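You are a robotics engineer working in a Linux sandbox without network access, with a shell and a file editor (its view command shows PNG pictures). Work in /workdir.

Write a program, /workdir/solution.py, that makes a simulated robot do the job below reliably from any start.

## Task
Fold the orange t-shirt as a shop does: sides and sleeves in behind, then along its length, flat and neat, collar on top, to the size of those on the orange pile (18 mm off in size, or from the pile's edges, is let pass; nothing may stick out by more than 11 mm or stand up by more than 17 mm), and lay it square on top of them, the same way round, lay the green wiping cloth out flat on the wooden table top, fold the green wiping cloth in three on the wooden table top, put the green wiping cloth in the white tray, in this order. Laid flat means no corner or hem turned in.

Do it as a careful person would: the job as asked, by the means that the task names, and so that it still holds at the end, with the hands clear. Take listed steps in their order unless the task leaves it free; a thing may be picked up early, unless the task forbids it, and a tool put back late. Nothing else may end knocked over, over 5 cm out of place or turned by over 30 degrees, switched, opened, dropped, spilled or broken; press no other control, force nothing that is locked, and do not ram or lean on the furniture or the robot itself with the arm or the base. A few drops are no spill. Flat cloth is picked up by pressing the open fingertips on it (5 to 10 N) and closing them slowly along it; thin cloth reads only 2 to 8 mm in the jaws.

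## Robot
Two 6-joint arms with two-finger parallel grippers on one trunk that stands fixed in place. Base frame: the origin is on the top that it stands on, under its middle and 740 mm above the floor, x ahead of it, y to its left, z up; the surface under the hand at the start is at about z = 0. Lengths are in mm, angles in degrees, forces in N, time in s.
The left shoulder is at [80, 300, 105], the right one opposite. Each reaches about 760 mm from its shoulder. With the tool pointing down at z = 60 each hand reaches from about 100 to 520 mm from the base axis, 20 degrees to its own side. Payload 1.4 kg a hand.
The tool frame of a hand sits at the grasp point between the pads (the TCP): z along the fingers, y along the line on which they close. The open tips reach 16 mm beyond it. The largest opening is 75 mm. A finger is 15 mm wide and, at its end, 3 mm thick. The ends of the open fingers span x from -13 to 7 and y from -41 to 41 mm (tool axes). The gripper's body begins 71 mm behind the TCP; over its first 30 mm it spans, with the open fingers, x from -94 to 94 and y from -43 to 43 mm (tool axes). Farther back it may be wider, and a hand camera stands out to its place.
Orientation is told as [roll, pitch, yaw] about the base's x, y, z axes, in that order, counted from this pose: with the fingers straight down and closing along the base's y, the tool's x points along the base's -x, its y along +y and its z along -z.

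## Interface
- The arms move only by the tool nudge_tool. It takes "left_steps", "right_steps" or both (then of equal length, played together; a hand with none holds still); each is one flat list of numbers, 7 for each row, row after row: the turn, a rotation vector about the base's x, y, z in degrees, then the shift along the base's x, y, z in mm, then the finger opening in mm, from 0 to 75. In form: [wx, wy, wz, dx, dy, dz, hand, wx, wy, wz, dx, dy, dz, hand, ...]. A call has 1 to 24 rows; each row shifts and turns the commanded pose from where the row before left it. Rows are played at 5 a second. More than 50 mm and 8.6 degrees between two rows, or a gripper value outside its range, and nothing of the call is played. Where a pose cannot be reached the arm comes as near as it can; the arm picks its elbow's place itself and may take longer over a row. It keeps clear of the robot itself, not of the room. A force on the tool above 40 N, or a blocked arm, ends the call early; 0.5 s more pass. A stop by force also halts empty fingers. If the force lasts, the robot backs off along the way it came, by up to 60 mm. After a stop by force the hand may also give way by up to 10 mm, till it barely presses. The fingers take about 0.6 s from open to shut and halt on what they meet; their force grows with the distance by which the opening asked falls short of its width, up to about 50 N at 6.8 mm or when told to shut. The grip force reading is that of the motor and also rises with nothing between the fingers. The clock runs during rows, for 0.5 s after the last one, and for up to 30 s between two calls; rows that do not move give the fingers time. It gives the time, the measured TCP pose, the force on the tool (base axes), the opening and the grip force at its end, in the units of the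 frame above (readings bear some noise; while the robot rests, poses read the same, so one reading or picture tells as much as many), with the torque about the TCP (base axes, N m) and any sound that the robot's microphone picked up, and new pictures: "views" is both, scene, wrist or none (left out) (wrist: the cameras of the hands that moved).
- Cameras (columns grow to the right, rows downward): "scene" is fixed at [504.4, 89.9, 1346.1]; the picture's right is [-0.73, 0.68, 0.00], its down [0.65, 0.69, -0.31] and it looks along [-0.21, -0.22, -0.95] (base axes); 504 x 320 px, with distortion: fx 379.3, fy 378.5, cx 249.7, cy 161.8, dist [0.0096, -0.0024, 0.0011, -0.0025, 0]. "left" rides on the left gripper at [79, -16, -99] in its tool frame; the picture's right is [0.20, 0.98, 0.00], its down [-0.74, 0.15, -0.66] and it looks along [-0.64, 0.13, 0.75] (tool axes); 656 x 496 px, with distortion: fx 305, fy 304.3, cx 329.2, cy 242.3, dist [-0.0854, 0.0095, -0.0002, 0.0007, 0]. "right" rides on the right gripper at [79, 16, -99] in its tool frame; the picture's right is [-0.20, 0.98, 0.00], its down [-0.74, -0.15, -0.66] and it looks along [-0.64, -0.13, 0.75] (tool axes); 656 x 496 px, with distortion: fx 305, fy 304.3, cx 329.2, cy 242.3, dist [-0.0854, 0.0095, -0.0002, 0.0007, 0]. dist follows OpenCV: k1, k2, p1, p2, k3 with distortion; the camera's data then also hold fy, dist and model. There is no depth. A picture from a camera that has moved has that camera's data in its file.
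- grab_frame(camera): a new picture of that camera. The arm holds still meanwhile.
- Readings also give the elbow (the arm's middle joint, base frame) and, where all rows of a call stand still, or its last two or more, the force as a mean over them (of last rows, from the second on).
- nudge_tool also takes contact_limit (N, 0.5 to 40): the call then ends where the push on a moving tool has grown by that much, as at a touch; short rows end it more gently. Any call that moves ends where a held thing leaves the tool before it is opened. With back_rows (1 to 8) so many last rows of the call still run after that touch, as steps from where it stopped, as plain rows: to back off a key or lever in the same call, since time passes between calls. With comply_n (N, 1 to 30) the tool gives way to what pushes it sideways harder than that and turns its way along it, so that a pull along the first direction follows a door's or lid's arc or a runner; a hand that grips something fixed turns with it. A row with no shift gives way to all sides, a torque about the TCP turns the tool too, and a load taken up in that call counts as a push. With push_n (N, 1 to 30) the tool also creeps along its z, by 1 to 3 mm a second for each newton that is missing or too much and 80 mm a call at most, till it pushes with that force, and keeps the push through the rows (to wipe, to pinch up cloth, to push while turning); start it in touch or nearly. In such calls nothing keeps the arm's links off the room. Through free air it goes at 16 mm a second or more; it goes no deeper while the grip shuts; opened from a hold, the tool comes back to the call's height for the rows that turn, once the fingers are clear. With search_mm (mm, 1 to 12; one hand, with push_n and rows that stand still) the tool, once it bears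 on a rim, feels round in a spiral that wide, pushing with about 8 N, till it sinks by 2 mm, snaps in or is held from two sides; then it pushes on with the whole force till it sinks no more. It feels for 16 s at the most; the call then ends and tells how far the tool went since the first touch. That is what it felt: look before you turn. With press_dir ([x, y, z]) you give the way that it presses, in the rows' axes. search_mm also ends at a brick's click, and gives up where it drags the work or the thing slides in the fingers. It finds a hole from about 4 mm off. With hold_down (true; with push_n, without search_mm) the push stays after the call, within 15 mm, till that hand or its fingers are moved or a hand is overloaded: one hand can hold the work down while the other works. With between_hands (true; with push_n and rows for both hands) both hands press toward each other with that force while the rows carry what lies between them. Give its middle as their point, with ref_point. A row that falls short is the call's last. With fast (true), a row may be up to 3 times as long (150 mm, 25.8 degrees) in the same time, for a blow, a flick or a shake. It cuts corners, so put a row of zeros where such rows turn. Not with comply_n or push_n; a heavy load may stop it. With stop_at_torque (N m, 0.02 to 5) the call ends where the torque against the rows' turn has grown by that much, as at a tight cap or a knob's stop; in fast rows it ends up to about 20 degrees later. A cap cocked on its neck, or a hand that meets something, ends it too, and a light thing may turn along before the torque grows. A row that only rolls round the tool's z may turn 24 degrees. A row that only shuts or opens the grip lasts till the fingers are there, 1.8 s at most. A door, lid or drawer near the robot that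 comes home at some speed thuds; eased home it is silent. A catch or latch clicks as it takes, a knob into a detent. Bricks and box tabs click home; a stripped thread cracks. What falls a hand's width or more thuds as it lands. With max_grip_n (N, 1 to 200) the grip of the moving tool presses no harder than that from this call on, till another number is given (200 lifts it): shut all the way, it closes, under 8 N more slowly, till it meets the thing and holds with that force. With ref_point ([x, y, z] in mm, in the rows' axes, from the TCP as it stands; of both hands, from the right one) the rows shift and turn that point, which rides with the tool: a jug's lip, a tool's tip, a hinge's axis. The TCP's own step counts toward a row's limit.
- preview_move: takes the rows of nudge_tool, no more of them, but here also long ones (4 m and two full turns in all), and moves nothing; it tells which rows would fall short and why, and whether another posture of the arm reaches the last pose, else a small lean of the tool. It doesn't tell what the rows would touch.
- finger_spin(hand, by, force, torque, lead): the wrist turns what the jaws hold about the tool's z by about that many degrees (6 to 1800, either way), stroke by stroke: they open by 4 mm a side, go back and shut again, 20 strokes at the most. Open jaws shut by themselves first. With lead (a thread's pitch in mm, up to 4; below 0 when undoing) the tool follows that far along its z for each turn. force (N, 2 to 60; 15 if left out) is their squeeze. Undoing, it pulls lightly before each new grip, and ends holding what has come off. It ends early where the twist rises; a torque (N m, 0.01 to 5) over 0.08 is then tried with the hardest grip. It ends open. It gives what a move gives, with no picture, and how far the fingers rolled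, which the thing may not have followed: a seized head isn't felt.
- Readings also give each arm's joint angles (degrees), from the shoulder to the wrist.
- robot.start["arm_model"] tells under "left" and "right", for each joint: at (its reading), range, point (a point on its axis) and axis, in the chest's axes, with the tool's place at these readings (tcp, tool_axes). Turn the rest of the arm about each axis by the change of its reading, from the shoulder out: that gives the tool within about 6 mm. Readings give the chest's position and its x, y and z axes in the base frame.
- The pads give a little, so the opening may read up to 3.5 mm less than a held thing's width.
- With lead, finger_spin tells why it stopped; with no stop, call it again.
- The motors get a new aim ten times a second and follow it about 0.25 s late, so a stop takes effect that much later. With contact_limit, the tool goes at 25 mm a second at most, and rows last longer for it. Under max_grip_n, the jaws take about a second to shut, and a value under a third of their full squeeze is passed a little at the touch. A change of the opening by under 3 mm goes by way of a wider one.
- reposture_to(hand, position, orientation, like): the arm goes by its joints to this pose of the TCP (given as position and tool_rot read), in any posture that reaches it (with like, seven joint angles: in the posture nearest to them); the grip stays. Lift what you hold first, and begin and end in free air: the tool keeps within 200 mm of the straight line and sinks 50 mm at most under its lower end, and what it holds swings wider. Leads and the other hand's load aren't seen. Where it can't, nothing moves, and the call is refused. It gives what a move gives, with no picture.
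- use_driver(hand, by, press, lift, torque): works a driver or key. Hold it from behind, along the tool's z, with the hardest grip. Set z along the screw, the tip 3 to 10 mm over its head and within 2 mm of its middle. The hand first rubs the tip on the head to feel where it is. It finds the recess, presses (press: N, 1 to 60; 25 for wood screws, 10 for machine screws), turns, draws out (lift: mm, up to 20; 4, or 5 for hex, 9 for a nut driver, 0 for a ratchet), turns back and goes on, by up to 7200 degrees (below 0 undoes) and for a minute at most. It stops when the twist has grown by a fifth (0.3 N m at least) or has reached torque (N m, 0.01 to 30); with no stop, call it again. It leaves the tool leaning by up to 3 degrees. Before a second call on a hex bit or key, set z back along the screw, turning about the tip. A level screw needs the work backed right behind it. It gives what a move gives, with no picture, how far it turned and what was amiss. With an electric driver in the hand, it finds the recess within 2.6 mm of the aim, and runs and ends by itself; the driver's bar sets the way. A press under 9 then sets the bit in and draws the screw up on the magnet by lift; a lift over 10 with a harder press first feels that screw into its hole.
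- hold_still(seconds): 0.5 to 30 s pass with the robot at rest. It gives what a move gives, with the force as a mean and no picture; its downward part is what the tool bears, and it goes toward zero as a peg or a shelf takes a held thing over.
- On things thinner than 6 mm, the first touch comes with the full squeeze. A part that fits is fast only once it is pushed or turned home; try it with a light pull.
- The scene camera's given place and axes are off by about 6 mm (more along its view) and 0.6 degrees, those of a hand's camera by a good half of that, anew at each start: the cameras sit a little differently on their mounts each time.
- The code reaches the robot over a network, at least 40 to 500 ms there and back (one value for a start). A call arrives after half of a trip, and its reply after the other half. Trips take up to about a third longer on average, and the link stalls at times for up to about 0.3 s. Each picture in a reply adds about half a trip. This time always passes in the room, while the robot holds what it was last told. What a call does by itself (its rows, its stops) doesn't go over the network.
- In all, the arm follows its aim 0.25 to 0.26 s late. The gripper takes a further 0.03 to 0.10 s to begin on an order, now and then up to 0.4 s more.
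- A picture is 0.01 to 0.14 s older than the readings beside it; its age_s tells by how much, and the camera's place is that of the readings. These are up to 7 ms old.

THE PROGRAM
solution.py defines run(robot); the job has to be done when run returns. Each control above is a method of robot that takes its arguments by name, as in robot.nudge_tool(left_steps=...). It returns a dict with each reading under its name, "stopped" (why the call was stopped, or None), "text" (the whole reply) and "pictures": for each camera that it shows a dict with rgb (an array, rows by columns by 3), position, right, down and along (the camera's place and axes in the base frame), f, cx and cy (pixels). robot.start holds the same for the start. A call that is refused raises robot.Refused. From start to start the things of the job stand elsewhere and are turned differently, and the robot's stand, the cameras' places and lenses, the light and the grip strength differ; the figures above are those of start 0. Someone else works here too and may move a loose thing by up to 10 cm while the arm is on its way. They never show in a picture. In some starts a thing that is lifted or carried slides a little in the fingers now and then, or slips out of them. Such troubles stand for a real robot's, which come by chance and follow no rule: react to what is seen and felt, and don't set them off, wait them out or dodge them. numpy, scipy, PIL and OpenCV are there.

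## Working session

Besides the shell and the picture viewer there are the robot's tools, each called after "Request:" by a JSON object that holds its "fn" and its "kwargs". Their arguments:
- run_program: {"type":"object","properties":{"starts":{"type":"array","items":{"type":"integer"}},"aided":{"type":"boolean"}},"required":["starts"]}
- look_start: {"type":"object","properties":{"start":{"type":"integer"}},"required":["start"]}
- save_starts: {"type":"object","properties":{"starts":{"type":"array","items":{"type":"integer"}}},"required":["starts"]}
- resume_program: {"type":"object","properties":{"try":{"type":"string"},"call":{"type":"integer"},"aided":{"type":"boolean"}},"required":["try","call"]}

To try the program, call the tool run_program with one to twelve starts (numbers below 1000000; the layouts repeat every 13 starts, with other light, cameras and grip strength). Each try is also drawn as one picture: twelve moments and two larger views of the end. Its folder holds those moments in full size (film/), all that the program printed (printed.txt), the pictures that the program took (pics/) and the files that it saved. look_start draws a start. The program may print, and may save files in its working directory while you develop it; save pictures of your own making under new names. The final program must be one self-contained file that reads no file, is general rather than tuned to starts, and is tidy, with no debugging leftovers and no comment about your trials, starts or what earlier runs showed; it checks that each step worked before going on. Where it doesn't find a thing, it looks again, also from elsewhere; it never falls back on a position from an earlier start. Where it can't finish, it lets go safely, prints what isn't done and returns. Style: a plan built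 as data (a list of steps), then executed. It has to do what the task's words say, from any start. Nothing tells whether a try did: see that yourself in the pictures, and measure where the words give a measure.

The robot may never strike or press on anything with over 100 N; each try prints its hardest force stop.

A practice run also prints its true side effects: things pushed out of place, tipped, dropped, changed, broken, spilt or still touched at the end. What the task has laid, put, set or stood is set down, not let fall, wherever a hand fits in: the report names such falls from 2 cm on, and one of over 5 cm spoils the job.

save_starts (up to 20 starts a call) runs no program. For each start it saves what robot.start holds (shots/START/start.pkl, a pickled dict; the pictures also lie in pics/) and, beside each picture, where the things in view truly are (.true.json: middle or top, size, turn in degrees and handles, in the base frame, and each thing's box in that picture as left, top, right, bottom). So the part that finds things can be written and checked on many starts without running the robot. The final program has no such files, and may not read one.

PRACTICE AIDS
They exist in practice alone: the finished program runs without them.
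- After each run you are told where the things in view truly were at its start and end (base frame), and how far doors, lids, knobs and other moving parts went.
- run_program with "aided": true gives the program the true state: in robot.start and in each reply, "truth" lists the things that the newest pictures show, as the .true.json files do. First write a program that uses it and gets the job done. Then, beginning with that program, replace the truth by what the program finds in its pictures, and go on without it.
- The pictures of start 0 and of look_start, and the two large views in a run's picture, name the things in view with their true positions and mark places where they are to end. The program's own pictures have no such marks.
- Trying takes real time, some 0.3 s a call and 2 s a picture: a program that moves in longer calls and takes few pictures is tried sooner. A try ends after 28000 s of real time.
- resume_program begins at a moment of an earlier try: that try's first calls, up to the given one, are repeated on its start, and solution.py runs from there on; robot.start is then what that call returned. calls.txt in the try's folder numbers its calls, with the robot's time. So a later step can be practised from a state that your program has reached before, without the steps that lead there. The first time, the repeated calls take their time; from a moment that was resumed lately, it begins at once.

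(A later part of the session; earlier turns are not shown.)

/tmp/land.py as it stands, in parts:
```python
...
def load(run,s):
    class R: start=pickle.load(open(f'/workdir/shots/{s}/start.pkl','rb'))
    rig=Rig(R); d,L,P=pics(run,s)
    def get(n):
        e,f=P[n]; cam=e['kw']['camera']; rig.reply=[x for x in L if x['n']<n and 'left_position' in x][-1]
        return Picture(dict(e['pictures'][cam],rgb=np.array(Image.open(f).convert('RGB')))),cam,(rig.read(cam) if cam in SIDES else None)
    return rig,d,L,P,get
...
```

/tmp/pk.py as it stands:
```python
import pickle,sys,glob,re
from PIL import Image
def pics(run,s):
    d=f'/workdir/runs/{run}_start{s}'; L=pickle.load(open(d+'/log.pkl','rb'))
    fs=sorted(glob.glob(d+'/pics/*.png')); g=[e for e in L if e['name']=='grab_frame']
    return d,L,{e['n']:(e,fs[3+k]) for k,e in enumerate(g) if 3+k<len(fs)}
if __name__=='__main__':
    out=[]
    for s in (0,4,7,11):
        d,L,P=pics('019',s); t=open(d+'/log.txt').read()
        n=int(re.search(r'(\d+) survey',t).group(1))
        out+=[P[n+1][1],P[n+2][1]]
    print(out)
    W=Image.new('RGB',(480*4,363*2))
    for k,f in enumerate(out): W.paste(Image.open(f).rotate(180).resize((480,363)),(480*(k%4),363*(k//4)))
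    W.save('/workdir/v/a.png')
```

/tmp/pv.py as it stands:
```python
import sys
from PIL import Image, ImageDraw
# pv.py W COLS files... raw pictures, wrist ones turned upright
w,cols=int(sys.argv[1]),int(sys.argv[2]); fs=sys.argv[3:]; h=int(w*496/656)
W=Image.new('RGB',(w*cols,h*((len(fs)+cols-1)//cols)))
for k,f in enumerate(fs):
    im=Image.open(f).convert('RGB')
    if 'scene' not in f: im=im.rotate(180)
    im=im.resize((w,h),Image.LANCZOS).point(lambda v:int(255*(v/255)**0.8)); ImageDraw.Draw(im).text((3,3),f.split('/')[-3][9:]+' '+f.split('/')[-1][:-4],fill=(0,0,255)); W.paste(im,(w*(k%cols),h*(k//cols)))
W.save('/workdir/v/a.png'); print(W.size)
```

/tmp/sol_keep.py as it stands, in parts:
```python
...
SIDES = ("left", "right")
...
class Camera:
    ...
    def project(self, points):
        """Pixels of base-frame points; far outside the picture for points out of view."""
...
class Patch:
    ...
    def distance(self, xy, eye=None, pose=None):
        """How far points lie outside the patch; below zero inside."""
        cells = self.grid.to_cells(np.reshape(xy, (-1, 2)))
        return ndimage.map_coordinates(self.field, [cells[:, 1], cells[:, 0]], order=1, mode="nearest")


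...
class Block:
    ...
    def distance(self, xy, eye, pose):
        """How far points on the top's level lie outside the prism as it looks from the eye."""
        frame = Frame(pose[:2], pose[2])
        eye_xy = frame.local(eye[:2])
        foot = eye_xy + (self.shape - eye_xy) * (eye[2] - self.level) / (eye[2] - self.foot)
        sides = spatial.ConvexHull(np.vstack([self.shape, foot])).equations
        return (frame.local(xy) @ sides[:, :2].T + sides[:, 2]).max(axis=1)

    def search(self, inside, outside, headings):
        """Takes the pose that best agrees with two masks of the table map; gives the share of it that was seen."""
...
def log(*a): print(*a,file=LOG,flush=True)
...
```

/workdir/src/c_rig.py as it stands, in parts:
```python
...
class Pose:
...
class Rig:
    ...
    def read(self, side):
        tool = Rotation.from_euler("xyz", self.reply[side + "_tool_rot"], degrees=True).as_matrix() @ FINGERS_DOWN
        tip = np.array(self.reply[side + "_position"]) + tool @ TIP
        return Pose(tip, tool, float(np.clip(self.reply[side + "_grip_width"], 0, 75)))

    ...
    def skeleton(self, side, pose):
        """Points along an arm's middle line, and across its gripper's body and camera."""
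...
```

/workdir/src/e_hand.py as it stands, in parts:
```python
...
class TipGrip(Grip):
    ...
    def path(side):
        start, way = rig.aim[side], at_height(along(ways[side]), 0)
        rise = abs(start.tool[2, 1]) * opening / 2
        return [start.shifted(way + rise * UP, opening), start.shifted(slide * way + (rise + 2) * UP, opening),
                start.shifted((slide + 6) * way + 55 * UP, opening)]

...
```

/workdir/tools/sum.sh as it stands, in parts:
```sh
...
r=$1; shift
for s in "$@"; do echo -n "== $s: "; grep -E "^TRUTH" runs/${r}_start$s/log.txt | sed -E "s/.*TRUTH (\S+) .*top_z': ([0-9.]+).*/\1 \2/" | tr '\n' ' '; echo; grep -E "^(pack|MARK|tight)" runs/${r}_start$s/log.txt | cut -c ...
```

```bash
cd /workdir; cat /tmp/wp.py; python3 /tmp/wp.py 026:2:400,414,382,383; python3 /tmp/pv.py 560 3 $(python3 /tmp/wp.py 026:2:400,414,382); python3 - <<'E'
import pickle,numpy as np
L=pickle.load(open('/workdir/runs/026_start2/log.pkl','rb'))
for e in L:
    if e['n'] in (381,401,407,413,418): print(e['n'],e['left_joint angles'],e['left_position'],e['left_tool_rot'],e['left_elbow'],e['left_force'],e['left_wrist_torque'], np.round(e['aim']['left'][0]))
print(np.round(np.array([e for e in L if e['n']==401][0]['kw']['left_steps']).reshape(-1,7)))
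print([ (t['name'],t.get('centre')) for t in [e for e in L if e['n']==400][0]['truth']])
E
```

```text
import sys; sys.path.insert(0,'/tmp')
from pk import pics
# wp.py run:start:n,n,n ... -> file names of the pictures taken in these calls (or next ones)
out=[]
for a in sys.argv[1:]:
    run,s,ns=a.split(':'); d,L,P=pics(run,s)
    for n in ns.split(','):
        if '-' in n: lo,hi=map(int,n.split('-')); out+=[P[k][1] for k in sorted(P) if lo<=k<=hi and 'scene' not in P[k][1]]
        else: out.append(P[min(k for k in P if k>=int(n))][1])
print(' '.join(out))
/workdir/runs/026_start2/pics/434_scene.png /workdir/runs/026_start2/pics/448_left.png /workdir/runs/026_start2/pics/416_left.png /workdir/runs/026_start2/pics/417_right.png
(1680, 423)
381 [69.5, 46.5, 0.0, 53.4, 59.5, 86.0, -18.1] [240.0, -176.0, 63.5] [2.9, -20.8, -88.9] [135.8, 102.7, 288.3] [-2.3, 3.0, -0.4] [0.05, -0.04, 0.04] [ 246. -188.   50.]
401 [41.8, 56.2, 0.0, 36.1, 56.4, 72.8, -24.6] [468.7, -107.6, 78.2] [-0.9, -35.4, -71.0] [240.0, 141.1, 251.9] [-4.0, 2.5, -2.4] [-0.04, -0.03, -0.01] [ 461. -133.   49.]
407 [41.6, 56.6, 0.0, 34.1, 57.4, 72.8, -24.2] [471.2, -107.4, 84.4] [-0.8, -35.8, -70.5] [239.9, 138.1, 251.8] [0.1, -0.8, -0.1] [0.08, 0.07, 0.03] [ 461. -133.   49.]
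413 [42.9, 56.7, 0.0, 33.0, 57.3, 73.2, -24.7] [465.5, -118.5, 89.2] [0.5, -36.6, -72.8] [235.1, 133.6, 251.3] [-4.7, 5.3, 3.9] [0.13, -0.05, 0.09] [ 461. -133.   49.]
418 [43.0, 56.4, 0.0, 33.7, 56.8, 72.7, -24.5] [463.9, -119.8, 89.6] [0.0, -36.9, -72.7] [234.2, 134.5, 250.9] [0.1, -0.1, 0.7] [0.07, 0.02, 0.05] [ 461. -133.   49.]
[[ -1.  -1. -11.  61. -32.  17.  42.]
 [ -1.  -1. -11.  58. -46.   3.  42.]
 [ -1.  -1. -11.  50. -58. -11.  42.]
 [ -1.  -1. -11.  37. -68. -24.  42.]
 [ -1.  -1. -11.  20. -74. -36.  42.]
 [ -2.  -1. -11.   1. -74. -47.  42.]
 [ -3.  -2. -10. -20. -69. -55.  42.]]
[('orange t-shirt', [593.0, 180.0, 53.0]), ('green wiping cloth', [350.0, -236.0, 4.0]), ('wooden table top', None), ('wiper tray', None), ('white tray', [258.0, 222.0, 13.0]), ('folded orange t-shirt', [573.0, 213.0, 31.0])]
```

View /workdir/v/a.png

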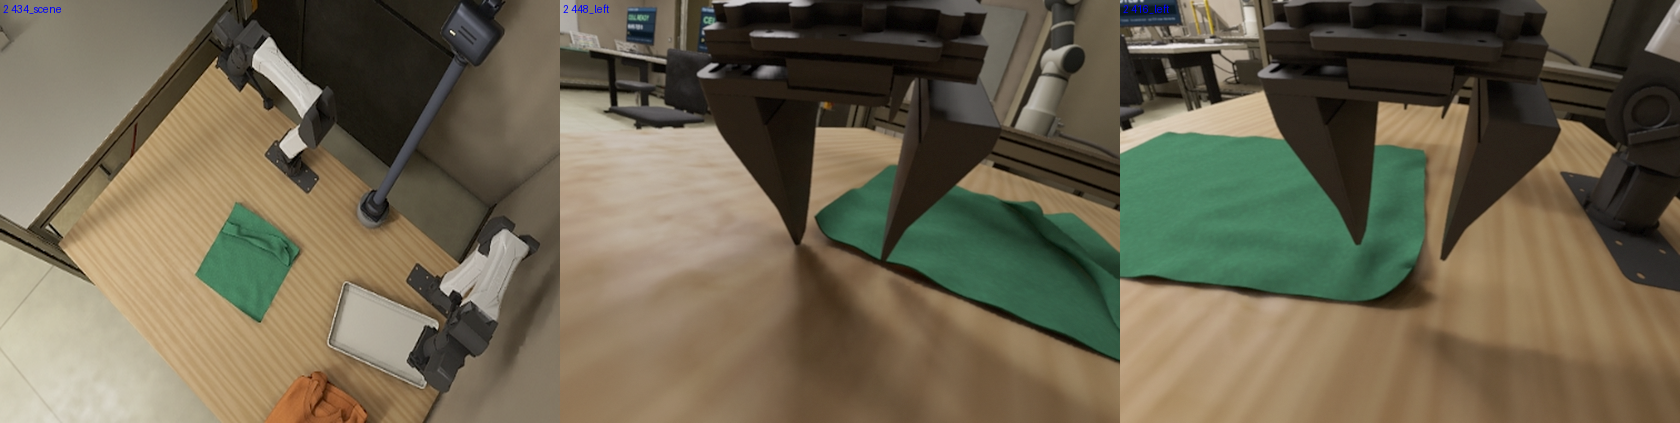

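```bash
cd /workdir; cat /tmp/land.py; cat > /tmp/an/s2.py <<'E'
import sys; sys.path.insert(0,'/tmp')
exec(open('/tmp/land.py').read())
rig,d,L,P,get=load('026',2)
for n in (414,419,382):
    e=[x for x in L if x['n']==n][0]; pic=get(n)
    T=[t for t in [x for x in L if x['n']==n-2][0]['truth'] if 'green' in t['name']][0]
    C=np.array(T['own_corners']); print(n,pic.position,C.tolist()); print(np.round(pic.project(C)).tolist())
    m=(pic.score['green']>0); ys,xs=np.nonzero(m); k=np.argmax(xs); print('rightmost',xs[k],ys[k],'lowest',xs[np.argmax(ys)],ys.max())
for e in L:
    if 395<=e['n']<=413: print(e['n'],e['name'],e.get('left_joint angles'),e.get('left_position'),e.get('left_force'),e.get('stopped'))
print([x for x in L if x['n']==401][0]['text'])
E
python3 /tmp/an/s2.py 2>&1 | cut -c1-420
```

```text
import sys; sys.path.insert(0,'/tmp')
import pickle,numpy as np,cv2,re
from PIL import Image
from pk import pics
for f in 'a_kin b_cam c_rig d_see e_hand'.split(): exec(open(f'/workdir/src/{f}.py').read())
np.set_printoptions(precision=1,suppress=True,linewidth=200)
def load(run,s):
    class R: start=pickle.load(open(f'/workdir/shots/{s}/start.pkl','rb'))
    rig=Rig(R); d,L,P=pics(run,s)
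    def get(n):
        e,f=P[n]; cam=e['kw']['camera']; rig.reply=[x for x in L if x['n']<n and 'left_position' in x][-1]
        return Picture(dict(e['pictures'][cam],rgb=np.array(Image.open(f).convert('RGB')))),cam,(rig.read(cam) if cam in SIDES else None)
    return rig,d,L,P,get
if __name__=='__main__':
    ok=0
    for n in range(0):
        class R: start=pickle.load(open(f'/workdir/shots/{n}/start.pkl','rb'))
        rig=Rig(R); r=[Picture(R.start['pictures'][s]).mount_error(rig.read(s)) for s in SIDES]
        print(n,*[None if v is None else v for v in r],end=' | ')
    for s in (3,6,2):
        rig,d,L,P,get=load('020',s); M={'left':[],'right':[]}; N={'left':0,'right':0}
        for n in P:
            if P[n][0]['kw']['camera'] in SIDES and get(n)[2].opening>20:
                p,cam,h=get(n); m=p.mount_error(h); N[cam]+=1
                if m is not None: M[cam].append(m)
        print(); print(s,{c:(len(M[c]),N[c],np.median(M[c],0),np.std(M[c],0)) for c in SIDES})

3 {'left': (26, 49, array([0.2, 0.5, 1.8]), array([1.2, 0.8, 1.1])), 'right': (13, 53, array([ 0.7,  2. , -1. ]), array([1.3, 0.6, 1.5]))}

6 {'left': (39, 82, array([ 0.3, -2.3,  1.6]), array([1.4, 1.1, 1.4])), 'right': (4, 38, array([-3.2,  0.6, -1.3]), array([1.1, 0.4, 1. ]))}

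2 {'left': (10, 18, array([-0.6,  1.8,  2.4]), array([1.1, 0.6, 1. ])), 'right': (21, 28, array([ 5.7,  3. , -5.9]), array([1.1, 0.8, 0.8]))}
Traceback (most recent call last):
  File "/tmp/an/s2.py", line 7, in <module>
    C=np.array(T['own_corners']); print(n,pic.position,C.tolist()); print(np.round(pic.project(C)).tolist())
                                          ^^^^^^^^^^^^
AttributeError: 'tuple' object has no attribute 'position'
```

```bash
cd /workdir; sed -i "s/exec(open('\/tmp\/land.py').read())/from land import */; s/pic=get(n)/pic=get(n)[0]/" /tmp/an/s2.py; python3 /tmp/an/s2.py 2>&1 | cut -c1-330
```

```text
414 [413.3  -7.8 121.8] [[335.0, -362.0, 8.0], [273.0, -165.0, 23.0], [480.0, -91.0, 14.0], [515.0, -343.0, 2.0]]
[[123.0, 172.0], [-10000.0, -10000.0], [409.0, 57.0], [290.0, 204.0]]
rightmost 576 453 lowest 547 486
419 [410.5 -10.4 116.8] [[335.0, -362.0, 8.0], [273.0, -165.0, 23.0], [480.0, -91.0, 14.0], [515.0, -343.0, 2.0]]
[[128.0, 175.0], [-10000.0, -10000.0], [422.0, 66.0], [295.0, 207.0]]
rightmost 579 447 lowest 550 483
382 [217.2 -68.2 128. ] [[277.0, -391.0, 1.0], [248.0, -160.0, 16.0], [598.0, -69.0, 13.0], [655.0, -319.0, 2.0]]
[[318.0, 278.0], [355.0, 126.0], [-10000.0, -10000.0], [620.0, 288.0]]
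rightmost 655 171 lowest 591 495
395 nudge_tool [-0.1, -23.2, 0.0, 101.4, 80.4, 89.6, -1.0] [250.3, 299.8, 216.8] [0.1, -0.6, 0.8] None
396 grab_frame None None None None
397 nudge_tool [-0.3, -23.4, 0.0, 102.1, 79.6, 89.6, -0.8] [251.5, 300.3, 215.1] [1.2, -1.1, 0.2] None
398 nudge_tool [-0.3, -23.4, 0.0, 102.1, 79.6, 89.6, -0.7] [251.5, 300.2, 215.0] [0.1, 0.8, 0.6] None
399 nudge_tool [-0.3, -23.5, 0.0, 102.1, 79.6, 89.6, -0.7] [251.5, 300.3, 215.0] [0.0, -0.6, 0.7] None
400 grab_frame None None None None
401 nudge_tool [41.8, 56.2, 0.0, 36.1, 56.4, 72.8, -24.6] [468.7, -107.6, 78.2] [-4.0, 2.5, -2.4] stopped in row 7 (left hand): the force on the tool passed its limit at 40 N (the readings are from after the stop); the commanded pose is now the measured one
402 nudge_tool [41.4, 49.9, 0.0, 37.1, 57.3, 73.2, -23.5] [466.4, -100.3, 130.2] [4.0, -3.3, 1.1] None
403 nudge_tool [-0.9, -22.5, 0.0, 100.6, 81.4, 89.5, -0.5] [249.4, 301.9, 217.7] [0.7, -0.8, 1.0] None
404 reposture_to [0.1, -23.3, 0.0, 101.2, 80.1, 90.0, 0.1] [251.9, 299.7, 218.4] [0.3, 0.8, 1.8] None
405 reposture_to [-0.1, -23.4, 0.0, 102.1, 79.7, 89.9, 0.0] [251.2, 300.0, 214.6] [0.1, 0.1, 1.1] None
406 grab_frame None None None None
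407 nudge_tool [41.6, 56.6, 0.0, 34.1, 57.4, 72.8, -24.2] [471.2, -107.4, 84.4] [0.1, -0.8, -0.1] stopped in row 7 (left hand): the force on the tool passed its limit at 40 N (the readings are from after the stop); the commanded pose is now the measured one
408 nudge_tool [41.3, 48.7, 0.0, 39.3, 56.3, 73.1, -23.1] [464.9, -98.5, 131.1] [3.0, -2.4, 1.9] None
409 nudge_tool [-4.2, -22.4, 0.0, 102.1, 81.0, 87.4, -3.4] [247.3, 308.8, 210.6] [-0.8, -1.0, -0.1] None
410 reposture_to [-0.2, -23.4, 0.0, 101.5, 79.7, 89.7, 0.1] [252.7, 299.8, 217.8] [-0.5, 0.6, 1.8] None
411 reposture_to [-0.2, -23.4, 0.0, 101.9, 79.7, 89.6, 0.0] [251.6, 299.7, 215.2] [0.7, 0.0, 1.3] None
412 grab_frame None None None None
413 nudge_tool [42.9, 56.7, 0.0, 33.0, 57.3, 73.2, -24.7] [465.5, -118.5, 89.2] [-4.7, 5.3, 3.9] None
clock: 616.5
left_position: [468.7, -107.6, 78.2]
left_tool_rot: [-0.9, -35.4, -71.0]
left_force: [-4.0, 2.5, -2.4]
left_wrist_torque: [-0.04, -0.03, -0.01]
left_grip_width: 42.2
left_gripper_force: 0.0
left_joint angles: [41.8, 56.2, 0.0, 36.1, 56.4, 72.8, -24.6]
left_elbow: [240.0, 141.1, 251.9]
right_position: [491.5, -334.7, 72.7]
right_tool_rot: [-2.8, 0.5, -84.7]
right_force: [3.8, -0.9, -0.4]
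right_wrist_torque: [0.02, -0.01, -0.02]
right_grip_width: 42.2
right_gripper_force: 0.1
right_joint angles: [-10.1, 43.8, 0.0, 56.2, 82.9, 90.3, 74.5]
right_elbow: [258.2, -335.0, 296.3]
left joints allow a turn about the tool's z of: [90.0, -140.0]
right joints allow a turn about the tool's z of: [40.0, -30.0]
chest position: [0.0, -0.2, 105.0]
chest axes: [[1.0, 0.0001, 0.0], [-0.0001, 1.0, 0.0], [0.0, 0.0, 1.0]]
stops so far: 2, the hardest at 40 N
stopped in row 7 (left hand): the force on the tool passed its limit at 40 N (the readings are from after the stop); the commanded pose is now the measured one
```

```bash
cd /workdir; python3 - <<'E'
import pickle,numpy as np,re
for s in (2,0):
    L={e['n']:e for e in pickle.load(open(f'/workdir/runs/026_start{s}/log.pkl','rb'))}
    last=''
    for l in open(f'/workdir/runs/026_start{s}/log.txt'):
        if l.startswith('edge left'): last=l[l.index('tilt'):].strip()
        if ' shut  ' in l and '|l' in l:
            e=L[int(l.split()[0])]; p=np.array(e['left_position'])
            m=re.search(r'\|l \[([^]]*)\] err\[([^]]*)\]',l); t=np.array(m.group(1).split(),float)
            print(s,e['n'],'r%d z%.0f'%(np.hypot(t[0]-60,t[1]-300),t[2]),'err',m.group(2),np.round(e['left_joint angles']).astype(int),last)
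E
```

```text
2 42 r545 z14 err -1.4 -3.9 26.5 [70 51  0 56 58 90 88] tilt (0, 10) normal 108 fit 1.0 [ 3.3 31.  -6.3 -5.4 -0.8 -0.1]
2 78 r522 z16 err   5.1 -11.2  36.1 [47 35  0 87 30 83 76] tilt (0, 10) normal 118 fit 1.0 [-4.6 27.6 -4.2 -3.8 -0.3  1.9]
2 142 r530 z19 err   9.9 -11.3  43.6 [ 76  43   0  69  46 113  64] tilt (30, 0) normal 80 fit 0.96 [-3.5 35.6 -5.3 -2.2  2.9  3.7]
2 183 r608 z26 err  24.4 -25.4  65.4 [ 65  50   0  59  32 105  33] tilt (39, 0) normal 61 fit 0.98 [ -2.   28.4 -17.7  -0.8   4.3   0.8]
2 228 r595 z19 err  -0.5 -29.5  53.8 [ 65  59   0  41  49  93 -11] tilt (30, 0) normal 197 fit 1.0 [-0.  37.1 -8.   2.   4.6 -1.1]
2 243 r537 z14 err  -6.2 -18.7  38.7 [ 68  51   0  54  53  90 -20] tilt (21, 0) normal 183 fit 0.97 [-0.8 34.2 -6.9  0.7  5.3 -1.4]
2 260 r528 z11 err  -4.8 -15.9  34.4 [ 59  52   0  51  57  92 -19] tilt (18, 0) normal 193 fit 1.0 [-2.6 32.  -6.1  1.7  5.9 -0.9]
2 304 r578 z22 err  18.6 -17.5  55.1 [ 68  49   0  59  40 102  34] tilt (33, 0) normal 57 fit 0.93 [  0.7  27.8 -14.9  -2.4   7.6   5.2]
2 338 r534 z13 err  -2.5 -20.9  37.8 [ 65  51   0  54  54  95 -10] tilt (21, 0) normal 197 fit 1.0 [ 1.5 34.3 -5.7  2.4  4.  -0.8]
2 353 r540 z14 err  -5.1 -20.2  38.9 [ 67  51   0  54  53  90 -20] tilt (21, 0) normal 183 fit 0.98 [-1.6 33.9 -6.4  0.2  4.8 -1.6]
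2 369 r533 z13 err  -3.7 -18.5  37.5 [ 59  49   0  58  51  86 -30] tilt (21, 0) normal 181 fit 0.91 [-5.1 30.3 -8.5  1.2  5.6 -1.7]
2 386 r533 z14 err  -5.9 -20.7  38.3 [ 69  49   0  58  50  90 -20] tilt (21, 0) normal 182 fit 1.0 [-1.6 31.6 -7.3  0.4  5.1 -2.2]
2 433 r507 z11 err -13.9 -14.1  31.9 [ 70  50   0  56  58  91 -19] tilt (15, 0) normal 182 fit 1.0 [-1.1 32.  -5.7  0.2  5.  -1.7]
2 449 r583 z19 err   8.2 -26.9  53.1 [ 49  50   0  59  38  80 -30] tilt (33, 0) normal 190 fit 0.98 [-7.  32.7 -7.9  3.2  5.1 -2.1]
2 471 r542 z13 err  -4.2 -20.4  38.9 [ 63  52   0  52  54  90 -20] tilt (21, 0) normal 189 fit 0.92 [-5.3 30.9 -9.7 -0.5  5.2 -1.5]
2 518 r541 z19 err  10.6 -13.8  45.2 [ 72  45   0  66  45 109  54] tilt (30, 0) normal 74 fit 0.91 [  1.4  28.8 -12.5  -1.3   7.8   1.9]
0 42 r504 z14 err  0.6 -4.1 24.1 [66 40  0 74 50 87 80] tilt (0, 5) normal 104 fit 1.0 [-15.3  22.4  -5.1  -5.2   0.7   2.1]
0 74 r536 z17 err   6.9 -14.   38.2 [45 38  0 82 32 82 75] tilt (0, 10) normal 117 fit 0.95 [-19.2  18.4  -4.9  -3.4   1.1   3.4]
0 81 r547 z17 err   6.9 -13.7  39.2 [46 40  0 78 33 82 75] tilt (0, 15) normal 117 fit 0.81 [-20.7  28.8  -7.4  -1.2   2.9   4.2]
0 129 r560 z19 err  17.6 -13.9  48.8 [ 66  48   0  61  43 104  41] tilt (30, 0) normal 66 fit 1.0 [-22.9  20.4  -9.   -2.9   4.6   3.4]
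0 163 r604 z20 err   1.1 -34.   59.1 [ 58  53   0  55  36  82 -22] tilt (36, 0) normal 189 fit 1.0 [-18.3  26.3  -7.3   1.8   4.6   1.2]
0 178 r537 z15 err  -3.9 -19.3  39.9 [ 66  50   0  56  52  89 -23] tilt (21, 0) normal 183 fit 0.96 [-18.5  25.3  -6.5  -0.3   4.5   1.6]
0 194 r521 z12 err  -1.8 -17.5  34.8 [ 58  49   0  57  54  91 -21] tilt (18, 0) normal 192 fit 0.99 [-17.7  19.2  -6.    0.4   6.3   1.8]
0 211 r579 z18 err  -0.3 -29.7  50.7 [ 59  52   0  55  42  85 -23] tilt (30, 0) normal 189 fit 0.99 [-17.   25.1  -6.9   1.5   4.5   2. ]
0 227 r538 z15 err  -5.4 -21.1  39.8 [ 66  50   0  55  52  89 -23] tilt (21, 0) normal 183 fit 0.96 [-18.4  25.6  -6.6  -0.3   4.3   1.6]
0 247 r620 z26 err  32.8 -22.   64.  [44 65  0 30 50 77 -6] tilt (33, 0) normal 34 fit 1.0 [-38.   21.3  -9.6   0.    3.4   0. ]
0 270 r510 z13 err -7.2 -4.  26.7 [57 48  0 61 58 81 62] tilt (0, 10) normal 94 fit 0.99 [-16.9  19.1  -9.6  -4.9   4.7   0.9]
0 290 r233 z6 err 11.2 17.9 11.3 [ 30   5   0 124  51  87   0] tilt (0, 0) normal 60 fit 0.87 [-18.3  22.1  -7.3   4.4   3.7   3.9]
0 337 r632 z23 err  31.5 -22.3  67.8 [58 60  0 43 38 84  4] tilt (39, 0) normal 31 fit 0.84 [-20.5  17.3 -18.6  -1.5   6.1   3.6]
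0 372 r578 z18 err  -6.2 -32.6  51.  [ 63  51   0  56  42  85 -22] tilt (30, 0) normal 187 fit 1.0 [-17.5  23.3  -9.5   1.    4.5   1.2]
0 388 r514 z12 err  -1.9 -15.8  33.5 [ 57  46   0  62  52  88 -31] tilt (18, 0) normal 183 fit 0.99 [-17.2  19.6  -5.1   1.1   4.9   1.7]
0 404 r540 z14 err  -5.7 -20.3  39.9 [ 66  51   0  53  53  89 -22] tilt (21, 0) normal 183 fit 0.95 [-17.8  23.5  -6.8  -0.1   5.2   1.4]
0 420 r533 z13 err  -3.9 -18.6  38.4 [ 53  46   0  63  48  80 -42] tilt (24, 0) normal 175 fit 0.9 [-18.7  19.1  -8.2   1.2   3.7   1.6]
0 436 r523 z14 err  -2.2 -18.2  36.2 [ 58  48   0  58  53  87 -31] tilt (18, 0) normal 182 fit 0.99 [-16.6  21.8  -5.4   2.1   4.5   1.7]
0 452 r546 z16 err  -5.  -22.7  42.8 [ 65  49   0  58  48  88 -22] tilt (24, 0) normal 183 fit 0.99 [-20.   26.4  -7.4  -0.1   4.3   1.6]
```

```bash
cd /workdir; python3 /tmp/pv.py 480 3 $(python3 /tmp/wp.py 026:2:414,419,424); python3 - <<'E'
import pickle,numpy as np
L=pickle.load(open('/workdir/runs/026_start2/log.pkl','rb'))
for e in L:
    if 412<=e['n']<=425: print(e['n'],e['name'],e.get('clock'),e.get('left_position'),e.get('left_force'),{c:(np.round(p['position']),p.get('age_s')) for c,p in e['pictures'].items()})
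E
grep -E "^(41[2-9]|42[0-9]|44[5-9]|45[0-9]) " runs/026_start2/calls.txt | tr '\n' ';'; ls runs/026_start2/pics | awk -F_ '$1>430 && $1<462' | tr '\n' ' '
```

```text
(1440, 362)
412 grab_frame None None None {'scene': (array([ 539.,   40., 1347.]), 0.043)}
413 nudge_tool 631.6 [465.5, -118.5, 89.2] [-4.7, 5.3, 3.9] {}
414 grab_frame None None None {'left': (array([413.,  -8., 122.]), 0.039)}
415 nudge_tool 633.1 [457.8, -118.6, 125.2] [4.0, -2.7, 1.4] {}
416 nudge_tool 635.1 [251.1, 297.8, 216.2] [0.1, -0.7, 0.9] {}
417 grab_frame None None None {'scene': (array([ 539.,   40., 1347.]), 0.036)}
418 nudge_tool 637.9 [463.9, -119.8, 89.6] [0.1, -0.1, 0.7] {}
419 grab_frame None None None {'left': (array([410., -10., 117.]), 0.042)}
420 nudge_tool 639.1 [455.5, -117.8, 126.2] [0.2, -0.2, -0.3] {}
421 nudge_tool 641.1 [251.4, 298.0, 215.7] [0.9, -0.9, 1.3] {}
422 grab_frame None None None {'scene': (array([ 539.,   40., 1347.]), 0.055)}
423 nudge_tool 644.0 [464.5, -119.6, 78.2] [1.2, -0.3, 5.4] {}
424 grab_frame None None None {'left': (array([413.,  -8., 110.]), 0.031)}
425 nudge_tool 645.4 [458.2, -116.6, 130.3] [-2.2, 1.6, -0.9] {}
412 628.8 s grab_frame;413 631.6 s nudge_tool;414 631.7 s grab_frame;415 633.1 s nudge_tool;416 635.1 s nudge_tool;417 635.3 s grab_frame;418 637.9 s nudge_tool;419 638.0 s grab_frame;420 639.1 s nudge_tool;421 641.1 s nudge_tool;422 641.2 s grab_frame;423 644.0 s nudge_tool;424 644.2 s grab_frame;425 645.4 s nudge_tool;426 647.4 s nudge_tool;427 647.5 s grab_frame;428 650.4 s nudge_tool;429 650.5 s grab_frame;445 676.2 s grab_frame;446 676.4 s grab_frame;447 678.1 s nudge_tool;448 679.5 s nudge_tool;449 681.9 s nudge_tool;450 683.5 s nudge_tool;451 685.3 s nudge_tool;452 686.1 s nudge_tool;453 686.2 s grab_frame;454 687.4 s nudge_tool;455 688.8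 s nudge_tool;456 691.4 s nudge_tool;457 692.2 s nudge_tool;458 694.9 s nudge_tool;459 695.8 s nudge_tool;434_scene.json 434_scene.png 440_scene.json 440_scene.png 446_scene.json 446_scene.png 448_left.json 448_left.png 451_scene.json 451_scene.png 453_left.json 453_left.png 456_scene.json 456_scene.png 458_left.json 458_left.png 461_scene.json 461_scene.png 
```

View /workdir/v/a.png

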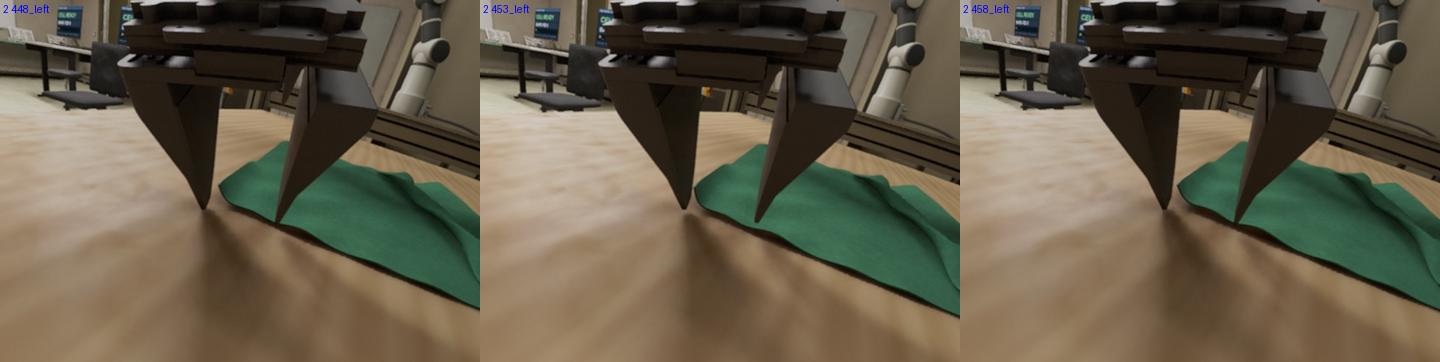

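```bash
cd /workdir; python3 - <<'E'
import pickle,numpy as np,re
for s in (0,2,14,16,17,18,32,33,21,22,23,24):
    L={e['n']:e for e in pickle.load(open(f'/workdir/runs/026_start{s}/log.pkl','rb'))}
    last=None
    for l in open(f'/workdir/runs/026_start{s}/log.txt'):
        if ' above ' in l and '|l' in l:
            e=L[int(l.split()[0])]; m=re.search(r'\|l \[([^]]*)\] err\[([^]]*)\]',l); t=np.array(m.group(1).split(),float); r=np.hypot(t[0]-60,t[1]-300)
            last=(e['n'],'r%d z%.0f'%(r,t[2]),m.group(2),np.round(e['left_joint angles']).astype(int),len(e['kw']['left_steps'])//7) if e['left_joint angles'][3]<42 or abs(float(m.group(2).split()[2]))>12 else None
        if l.startswith('edge left') and last: print(s,*last,l[l.index('tilt'):].strip()); last=None
E
sed -n 60,165p src/a_kin.py
```

```text
0 242 r593 z51 -1.7  1.2 -0.1 [45 58  0 37 54 82 -8] 7 tilt (33, 0) normal 34 fit 1.0 [-38.   21.3  -9.6   0.    3.4   0. ]
0 333 r623 z54 -5.3  3.1  1.5 [58 57  0 40 43 86  2] 8 tilt (39, 0) normal 31 fit 0.84 [-20.5  17.3 -18.6  -1.5   6.1   3.6]
2 413 r593 z78  8.1  2.7 29.6 [ 43  57   0  33  57  73 -25] 7 tilt (33, 0) normal 16 fit 0.44 [ 30.5  32.9 -10.3  -2.5   6.5   2.8]
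2 418 r593 z79  6.4  1.3 30.1 [ 43  56   0  34  57  73 -24] 7 tilt (33, 0) normal 16 fit 0.0 [-3.2 19.4 -4.7 -0.   3.4  0. ]
2 423 r593 z67  7.3  1.5 18.1 [ 43  57   0  34  56  73 -25] 7 tilt (33, 0) normal 16 fit 0.0 [-3.2 19.3 -4.7 -0.   3.4 -0. ]
14 206 r510 z53 -4.3 -2.   3.3 [70 53  0 40 71 90 -9] 7 tilt (15, 0) normal 191 fit 0.99 [ 1.  15.2 -6.3 -0.9  5.4  0.3]
14 258 r577 z45  0.7  0.8 -5.2 [45 56  0 39 56 83 -6] 7 tilt (30, 0) normal 35 fit 1.0 [-19.4  16.1  -8.7  -0.1   2.9  -0.8]
16 239 r531 z50 -8.8 -0.1  0.7 [54 54  0 40 66 94  2] 6 tilt (21, 0) normal 220 fit 0.98 [ -0.5 -11.4  -3.2   0.7   2.4  -0.7]
17 317 r592 z53 -0.3 -1.3  1.7 [54 55  0 41 51 92 12] 7 tilt (33, 0) normal 48 fit 0.95 [ -6.7  12.7 -11.6  -0.1   6.9  -2.7]
17 384 r583 z45 -6.6  6.  -5.8 [ 45  58   0  37  56  77 -16] 7 tilt (33, 0) normal 25 fit 1.0 [-4.7 11.3 -7.8  0.7  5.4  0.2]
18 233 r568 z45 -5.   2.4 -5.8 [ 45  58   0  35  61  72 -27] 7 tilt (30, 0) normal 13 fit 0.89 [-4.8 -0.6 -6.9 -0.6  3.3  0.5]
32 215 r537 z63 11.7 -4.2 13.7 [ 65  48   0  50  60 113  51] 1 tilt (30, 0) normal 79 fit 0.98 [-2.1 -7.5  2.6  1.2 -1.1  0.1]
33 202 r562 z54 -1.5 -0.1  6.2 [ 44  57   0  34  64  74 -27] 7 tilt (27, 0) normal 14 fit 0.99 [-7.   4.2 -5.4 -2.5  1.6  2.8]
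33 281 r623 z48 -2.7  2.1 -3.9 [52 59  0 38 45 86  2] 7 tilt (39, 0) normal 37 fit 0.85 [-9.1 -0.5 -6.9 -0.3  7.4  5.9]
22 248 r602 z53  2.4 -1.3  1.6 [47 61  0 30 56 82 -7] 7 tilt (33, 0) normal 32 fit 0.99 [  1.9  32.1 -11.1  -1.1   4.9   0.6]
23 211 r548 z47 -5.   2.5 -3.5 [ 64  54   0  41  61  89 -10] 7 tilt (24, 0) normal 197 fit 1.0 [  6.8 -13.9  -3.3  -1.5   1.8  -2.7]
23 246 r540 z55 -6.   6.3  5.  [ 44  55   0  37  68  76 -28] 6 tilt (24, 0) normal 14 fit 1.0 [  0.6 -16.4  -5.3  -1.9   1.2  -3.2]
23 494 r549 z56 -1.6 -0.6  8.1 [ 45  59   0  29  70  76 -28] 6 tilt (24, 0) normal 13 fit 0.9 [  0.3 -17.9  -6.2  -2.1   1.3  -3.5]
24 222 r569 z48 -1.4  2.  -2.3 [ 43  61   0  29  65  82 -10] 6 tilt (27, 0) normal 35 fit 1.0 [ -0.7 -20.2  -2.6  -0.6   0.2   1.9]
class Arm:
    """Closed-form model of one arm. Poses are those of the point between the fingertips."""

    JOINTS = (0, 1, 3, 4, 5, 6)
    STIFFNESS = np.array([80.0, 80.0, 80.0, 10.0, 10.0, 10.0])

    def __init__(self, side, start):
        model = start["arm_model"][side]
        points = np.array(model["point"]) + np.array(start["chest position"])
        axes = np.array(model["tool_axes"]).T
        self.mirror = np.diag([1.0, -1.0 if side == "left" else 1.0, 1.0])
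        self.base = np.array([points[0][0], points[0][1], points[1][2]])
        self.offset = np.linalg.norm(points[1][:2] - points[0][:2])
        self.upper = np.linalg.norm(points[3] - points[1])
        self.fore = np.linalg.norm(points[4] - points[3])
        fore = points[4] - points[3]
        self.crook = model["at"][1] + model["at"][3] - math.degrees(math.atan2(np.hypot(*fore[:2]), fore[2]))
        wrist = points[6] + axes[:, 2] * ((points[5] - points[6]) @ axes[:, 2])
        self.link = np.linalg.norm(wrist - points[4])
        tcp = np.array(model["tcp"]) + np.array(start["chest position"])
        self.hand = axes.T @ (tcp - wrist) * [1, 0, 1] + TIP
        self.limits = np.array([model["range"][j] for j in self.JOINTS], float)

    def frames(self, q):
        """Points on the six joint axes, the axes, the tip and the tool's axes."""
        a1, a2, a3, a4, a5, a6 = np.radians(q)
        out = np.array([math.cos(a1), math.sin(a1), 0.0])
        across = np.array([-math.sin(a1), math.cos(a1), 0.0])
        ray = lambda angle: math.sin(angle) * out + math.cos(angle) * UP
        shoulder = self.offset * out
        elbow = shoulder + self.upper * ray(a2)
        knuckle = elbow + self.fore * ray(a2 + a3 - math.radians(self.crook))
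        wrist = knuckle + self.link * ray(a2 + a3 + a4)
        z = math.sin(a5) * ray(a2 + a3 + a4) + math.cos(a5) * across
        hinge = ray(a2 + a3 + a4 + math.pi / 2)
        x = math.cos(a6) * hinge + math.sin(a6) * np.cross(z, hinge)
        m = self.mirror
        tool = np.column_stack([m @ x, np.cross(m @ z, m @ x), m @ z])
        points = np.array([0 * UP, shoulder, elbow, knuckle, wrist, wrist]) @ m + self.base
        axes = np.array([UP, across, across, across, hinge, z]) @ m * m[1, 1]
        return points, axes, points[4] + tool @ self.hand, tool

    def solve(self, tip, tool):
        """Joint angles for a pose, and the margin (degrees, or mm of stretch) that the first five joints have left."""
        m = self.mirror
        wrist = m @ (tip - tool @ self.hand - self.base)
        x, z = m @ tool[:, 0], m @ tool[:, 2]
        a1 = math.atan2(wrist[1], wrist[0])
        out = np.array([math.cos(a1), math.sin(a1), 0.0])
        across = np.array([-math.sin(a1), math.cos(a1), 0.0])
        pitch = math.atan2(z @ out, z[2]) % (2 * math.pi)
        a5 = math.acos(np.clip(z @ across, -1, 1))
        hinge = math.cos(pitch) * out - math.sin(pitch) * UP
        a6 = math.atan2(x @ np.cross(z, hinge), x @ hinge)
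        r = wrist @ out - self.link * math.sin(pitch) - self.offset
        h = wrist[2] - self.link * math.cos(pitch)
        span = math.hypot(r, h)
        bend = math.acos(np.clip((span ** 2 - self.upper ** 2 - self.fore ** 2) / (2 * self.upper * self.fore), -1, 1))
        a2 = math.atan2(r, h) - math.atan2(self.fore * math.sin(bend), self.upper + self.fore * math.cos(bend))
        a3 = bend + math.radians(self.crook)
        q = np.degrees([a1, a2, a3, pitch - a2 - a3, a5, a6])
        room = np.minimum(q - self.limits[:, 0], self.limits[:, 1] - q)
        return q, min(room[:5].min(), self.upper + self.fore - span)

    def jacobian(self, q):
        points, axes, tip, _ = self.frames(q)
        return np.vstack([np.cross(axes, tip - points).T / 1000, axes.T])

    def pushing(self, tip, tool, force):
        """The pose to command so that the soft joints, held at the given pose, push with `force`."""
        q, _ = self.solve(tip, tool)
        torque = self.jacobian(q)[:3].T @ force
        return self.frames(q + np.degrees(torque / self.STIFFNESS))[2:]

    def easy_lean(self, tip, heading, roll=0.0, least=0.0, most=90.0, margin=8.0):
        """The smallest lean from `least` on at which the pose is reached with a margin, else the best one."""
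        leans = np.arange(least, most + 0.1, 2.0)
        margins = np.array([self.solve(tip, tool_axes(heading, lean, roll))[1] for lean in leans])
        return leans[np.argmax(np.minimum(margins, margin))]

    def eased(self, tip, tool, margin=6.0):
        """The tool's axes, tilted away from the shoulder no more than the arm needs to get there."""
        hand, ray, best, most = unit(tool @ self.hand), unit(tip - self.base), tool, -math.inf
        for tilt in np.arange(0, math.degrees(math.acos(min(hand @ ray, 1))) + 1, 1.5):
            tilted = turn(np.cross(hand, ray), tilt) @ tool
            if tilt and (tip - tilted @ self.hand - self.base)[:2] @ unit(ray[:2]) < 60:
                break
            room = self.solve(tip, tilted)[1]
            if room >= margin:
                return tilted
            if room > most:
                best, most = tilted, room
        return best

    def nearest(self, tip, tool, margin=2.5):
        """The pose itself if it is within reach, else one close to it that is."""
        tool = self.eased(tip, tool, margin)
        q, room = self.solve(tip, tool)
        low, high = self.limits[:, 0] + margin, self.limits[:, 1] - margin
        if room >= margin and low[5] <= q[5] <= high[5]:
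            return tip, tool
        low[2] = self.crook + 11
        return self.frames(np.clip(q, low, high))[2:]

    def outward(self, point):
        return heading_of(np.asarray(point)[:2] - self.base[:2])
```

```bash
cd /workdir; cat /tmp/an/meet.py | head -40; for s in 0 2 14 16 17 18 32 33 21 22 23 24; do echo -n "$s: "; awk '/^way 1/{w=1;n=0} /^way -1/{w=0} w&&/^taut/{t=NR} w&&t&&NR==t+1&&/carry/{l=$0} w&&/^taut/{l=""} w&&t&&NR==t+2&&l&&!/^taut/{print l; w=0}' runs/026_start$s/log.txt | sed -E 's/(rot|F|err)\[[^]]*\]//g; s/  +/ /g; s/^.*t=[0-9.]+//; s/ w[0-9.]+//g; s/\.[0-9]?//g' | cut -c1-50 | head -3 | tr '\n' ';' ; grep -m3 "^edge right Tip" runs/026_start$s/log.txt | tail -1 | grep -oE "fit.*" | cut -c1-26; done
```

```text
import sys; sys.path.insert(0,'/tmp')
from land import *
for s in map(int,sys.argv[2:]):
    rig,d,L,P,get=load(sys.argv[1],s); t=open(d+'/log.txt').read()
    for i,e in enumerate(L):
        msg=(e.get('stopped') or '')+' '.join(l for l in e.get('text','').splitlines() if 'out of reach' in l)
        if msg and 'left_steps' in e['kw'] and 'right_steps' in e['kw'] and 'force' not in msg:
            aim={k:Pose(*v) for k,v in L[i-1]['aim'].items()}; gaps=[]; who=[]
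            R={k:np.array(e['kw'][k+'_steps']).reshape(-1,7) for k in SIDES}; a0={k:(aim[k].tip.round().tolist(),round(heading_of(aim[k].tool[:,1])-90)) for k in SIDES}
            for r in range(len(R['left'])):
                for k in SIDES:
                    tool=Rotation.from_rotvec(R[k][r,:3],degrees=True).as_matrix()@aim[k].tool
                    aim[k]=Pose(aim[k].tcp+R[k][r,3:6]+tool@TIP,tool,0)
                D=spatial.distance.cdist(*(rig.skeleton(k,aim[k]) for k in SIDES)); gaps.append(round(D.min())); who.append(tuple(int(v)//6 for v in np.unravel_index(D.argmin(),D.shape)))
            print(s,e['n'],msg[:110]); print('   ',a0,'->',{k:(aim[k].tip.round().tolist(),round(heading_of(aim[k].tool[:,1])-90)) for k in SIDES}); print('   ',gaps,who[int(np.argmin(gaps))])
0:  |l [ 292 -204 241] |r [ 433 -563 248] ; |l [ 242 -199 365] |r [ 281 -432 365] ; |l [ 228 -193 379] |r [ 261 -385 386] ;fit 0.99 [-24.3  -6.6  -1.
2:  |l [ 271 -189 204] |r [ 432 -536 243] ; |l [ 211 -189 360] |r [ 258 -365 384 ] ; |l [ 276 -208 247] |r [ 438 -549 241] ;fit 1.0 [-7.7 -1.6 -2.9  0
14:  |l [ 275 -207 242] |r [ 438 -554 247] ; |l [ 215 -189 382] |r [ 259 -413 383] ; |l [ 213 -190 377] |r [ 254 -380 383] ;fit 0.99 [-10.8  -3.   -1.
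16:  |l [ 273 -204 239] |r [ 378 -558 248] ; |l [ 273 -206 254] |r [ 370 -511 249] ; |l [ 273 -208 242] |r [ 366 -510 247] ;fit 0.96 [ 2.9 -5.8 -2.7  
17:  |l [ 263 -213 243] |r [ 405 -558 249] ; |l [ 264 -218 243] |r [ 392 -526 247] ; |l [ 266 -219 247] |r [ 404 -564 249] ;fit 0.95 [ 2.9 11.9 -4.9  
18:  |l [ 270 -206 251] |r [ 434 -560 247] ; |l [ 274 -212 242 ] |r [ 409 -502 247 ] ; |l [ 209 -188 372] |r [ 252 -396 382] ;fit 0.85 [-5.3 -6.2 -1.4  
32:  |l [ 272 -213 259 ] |r [ 423 -558 247 ] ; |l [ 262 -213 243] |r [ 424 -552 243] ; |l [ 260 -207 248] |r [ 418 -555 243] ;fit 0.99 [-0.5 -2.9 -4.6 -
33:  |l [ 278 -209 247] |r [ 436 -563 239] ; |l [ 244 -193 358] |r [ 279 -431 361] ; |l [ 276 -210 241] |r [ 430 -554 241] ;fit 0.97 [-8.4  1.  -1.6 -
21:  |l [ 253 -217 243] |r [ 408 -559 246] ; |l [ 253 -220 240] |r [ 409 -559 246] ; |l [ 198 -209 396] |r [ 234 -415 389] ;fit 0.91 [25.1  9.7 -4.2 -
22:  |l [ 277 -194 245] |r [ 408 -539 247] ; |l [ 211 -178 379] |r [ 244 -402 384] ; |l [ 207 -198 396] |r [ 255 -395 420] ;fit 0.99 [  3.1 -19.9  -0.
23:  |l [ 266 -191 244] |r [ 424 -540 248] ; |l [ 200 -182 380] |r [ 251 -394 394] ; |l [ 205 -204 407] |r [ 264 -386 424] ;fit 0.88 [  9.1 -16.6  -8.
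24:  |l [ 273 -187 251] |r [ 421 -546 245] ; |l [ 214 -171 376] |r [ 249 -386 389] ; |l [ 213 -169 371] |r [ 248 -387 383] ;fit 1.0 [ -4.2 -16.2  -1.9
```

```bash
cd /workdir; python3 /tmp/an/meet.py 026 21 22 23 2 | cut -c1-260; cat > /tmp/an/gap2.py <<'E'
import sys; sys.path.insert(0,'/tmp')
from land import *
for s in map(int,sys.argv[2:]):
    rig,d,L,P,get=load(sys.argv[1],s); out=[]
    for i,e in enumerate(L):
        if 'left_steps' in e['kw'] and 'right_steps' in e['kw'] and e['n']>100:
            aim={k:Pose(*v) for k,v in e['aim'].items()}
            if aim['left'].tip[2]>330 and aim['left'].tip[0]<260 and aim['left'].tip[1]<0:
                D=spatial.distance.cdist(*(rig.skeleton(k,aim[k]) for k in SIDES)); rig.reply=e
                out.append('%d:g%d%s l%d,%d e%d'%(e['n'],D.min(),tuple(int(v)//6 for v in np.unravel_index(D.argmin(),D.shape)),*aim['left'].tip[:2],np.linalg.norm(rig.read('left').tip-aim['left'].tip)))
    print(s,' '.join(out))
E
python3 /tmp/an/gap2.py 026 0 2 14 16 18 21 22 23 24
```

```text
21 200 left hand out of reach, approached as far as the arm can: row 1 (row 1: the arm would meet the other arm; shor
    {'left': ([182.0, -198.0, 381.0], 32), 'right': ([229.0, -419.0, 383.0], -67)} -> {'left': ([601.0, -107.0, 24.0], 39), 'right': ([648.0, -324.0, 24.0], -81)}
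    [109, 123, 144, 151, 159, 182, 191, 187, 184, 180, 179, 178, 177, 176, 177, 178, 180, 181, 183, 185] (6, 1)
21 201 left hand out of reach, approached as far as the arm can: row 1 (row 1: the arm would meet the other arm; shor
    {'left': ([601.0, -107.0, 24.0], 39), 'right': ([648.0, -324.0, 24.0], -81)} -> {'left': ([601.0, -107.0, -351.0], 39), 'right': ([649.0, -335.0, -304.0], -79)}
    [186, 186, 187, 188, 189, 190, 191, 192, 193, 204] (6, 6)
21 285 right hand out of reach, approached as far as the arm can: row 5 (row 5: the arm would meet the other arm; sho
    {'left': ([292.0, -175.0, 381.0], 7), 'right': ([332.0, -363.0, 381.0], -85)} -> {'left': ([182.0, -199.0, 381.0], 32), 'right': ([239.0, -460.0, 420.0], -52)}
    [165, 165, 154, 124, 126, 137, 137] (6, 1)
21 286 left hand out of reach, approached as far as the arm can: row 1 (row 1: the arm would meet the other arm; shor
    {'left': ([182.0, -199.0, 381.0], 32), 'right': ([239.0, -460.0, 420.0], -52)} -> {'left': ([182.0, -199.0, 9.0], 32), 'right': ([247.0, -487.0, 87.0], -47)}
    [104, 78, 61, 58, 61, 64, 77, 93, 121, 155] (6, 0)
21 358 right hand out of reach, approached as far as the arm can: row 1 (row 1: the arm would meet the other arm; sho
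    {'left': ([182.0, -199.0, 381.0], 32), 'right': ([237.0, -458.0, 417.0], -53)} -> {'left': ([600.0, -107.0, 23.0], 28), 'right': ([640.0, -289.0, 23.0], -82)}
    [115, 116, 130, 122, 139, 149, 158, 169, 168, 168, 166, 164, 162, 160, 159, 159, 160, 161, 162, 164, 166, 167] (6, 1)
21 359 stopped in row 1 (left hand): the arm was blocked (arm near the other arm); the commanded pose is now the meas
    {'left': ([600.0, -107.0, 23.0], 28), 'right': ([640.0, -289.0, 23.0], -82)} -> {'left': ([600.0, -107.0, -357.0], 28), 'right': ([640.0, -292.0, -339.0], -82)}
    [168, 168, 168, 169, 169, 170, 170, 170, 171, 174] (6, 6)
21 402 stopped in row 4 (left hand): the arm was blocked (arm near the other arm); the commanded pose is now the meas
    {'left': ([292.0, -174.0, 381.0], -12), 'right': ([334.0, -372.0, 381.0], -84)} -> {'left': ([182.0, -199.0, 381.0], 13), 'right': ([238.0, -459.0, 419.0], -53)}
    [172, 172, 159, 122, 127, 137, 137] (6, 1)
2 477 stopped in row 9 (left hand): the arm was blocked; the commanded pose is now the measured one
    {'left': ([321.0, -164.0, 381.0], -65), 'right': ([365.0, -371.0, 381.0], -111)} -> {'left': ([663.0, -94.0, 381.0], -23), 'right': ([701.0, -281.0, 381.0], -136)}
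    [225, 225, 224, 222, 221, 219, 218, 216, 216] (5, 6)
0 153:g154(6, 0) l238,-188 e12 184:g191(5, 1) l229,-181 e12 201:g193(5, 1) l229,-180 e9 362:g148(6, 0) l229,-181 e10 378:g183(5, 6) l229,-181 e14 410:g191(5, 1) l229,-181 e10 426:g184(5, 6) l229,-181 e13 458:g189(5, 6) l229,-181 e11
2 162:g135(6, 1) l211,-186 e20 218:g175(6, 1) l211,-186 e9 250:g172(5, 1) l211,-186 e14 328:g135(6, 1) l211,-186 e12 359:g171(5, 1) l211,-186 e13 439:g172(5, 1) l211,-186 e12 461:g177(5, 1) l212,-187 e27 540:g136(6, 1) l211,-186 e12
14 152:g147(6, 1) l210,-181 e10 184:g172(5, 1) l210,-181 e10 217:g170(5, 1) l210,-181 e11
16 198:g221(6, 1) l214,-163 e11 250:g199(5, 0) l214,-162 e41 357:g147(6, 0) l214,-163 e18
18 178:g139(6, 1) l208,-181 e10 192:g196(5, 0) l208,-180 e34 417:g168(6, 2) l208,-180 e27 433:g173(5, 1) l208,-181 e11 449:g169(5, 1) l208,-181 e8
21 199:g112(6, 1) l181,-198 e25 202:g177(6, 1) l193,-169 e20 285:g136(6, 1) l181,-198 e29 287:g175(6, 1) l205,-166 e10 357:g134(6, 1) l181,-198 e52 360:g183(6, 1) l191,-200 e16 402:g136(6, 0) l181,-198 e96
22 143:g142(6, 1) l208,-165 e13 181:g189(5, 0) l208,-165 e36 374:g142(6, 1) l208,-165 e10
23 157:g146(6, 1) l197,-169 e13 172:g192(5, 0) l197,-169 e44 206:g166(5, 0) l197,-168 e10 436:g140(6, 1) l197,-168 e9 452:g187(5, 0) l197,-169 e34
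24 164:g152(6, 1) l211,-160 e12 180:g182(5, 1) l211,-160 e13 341:g178(6, 2) l211,-160 e18 357:g214(5, 0) l211,-160 e40 373:g207(5, 6) l211,-160 e9 445:g195(6, 1) l211,-160 e6
```

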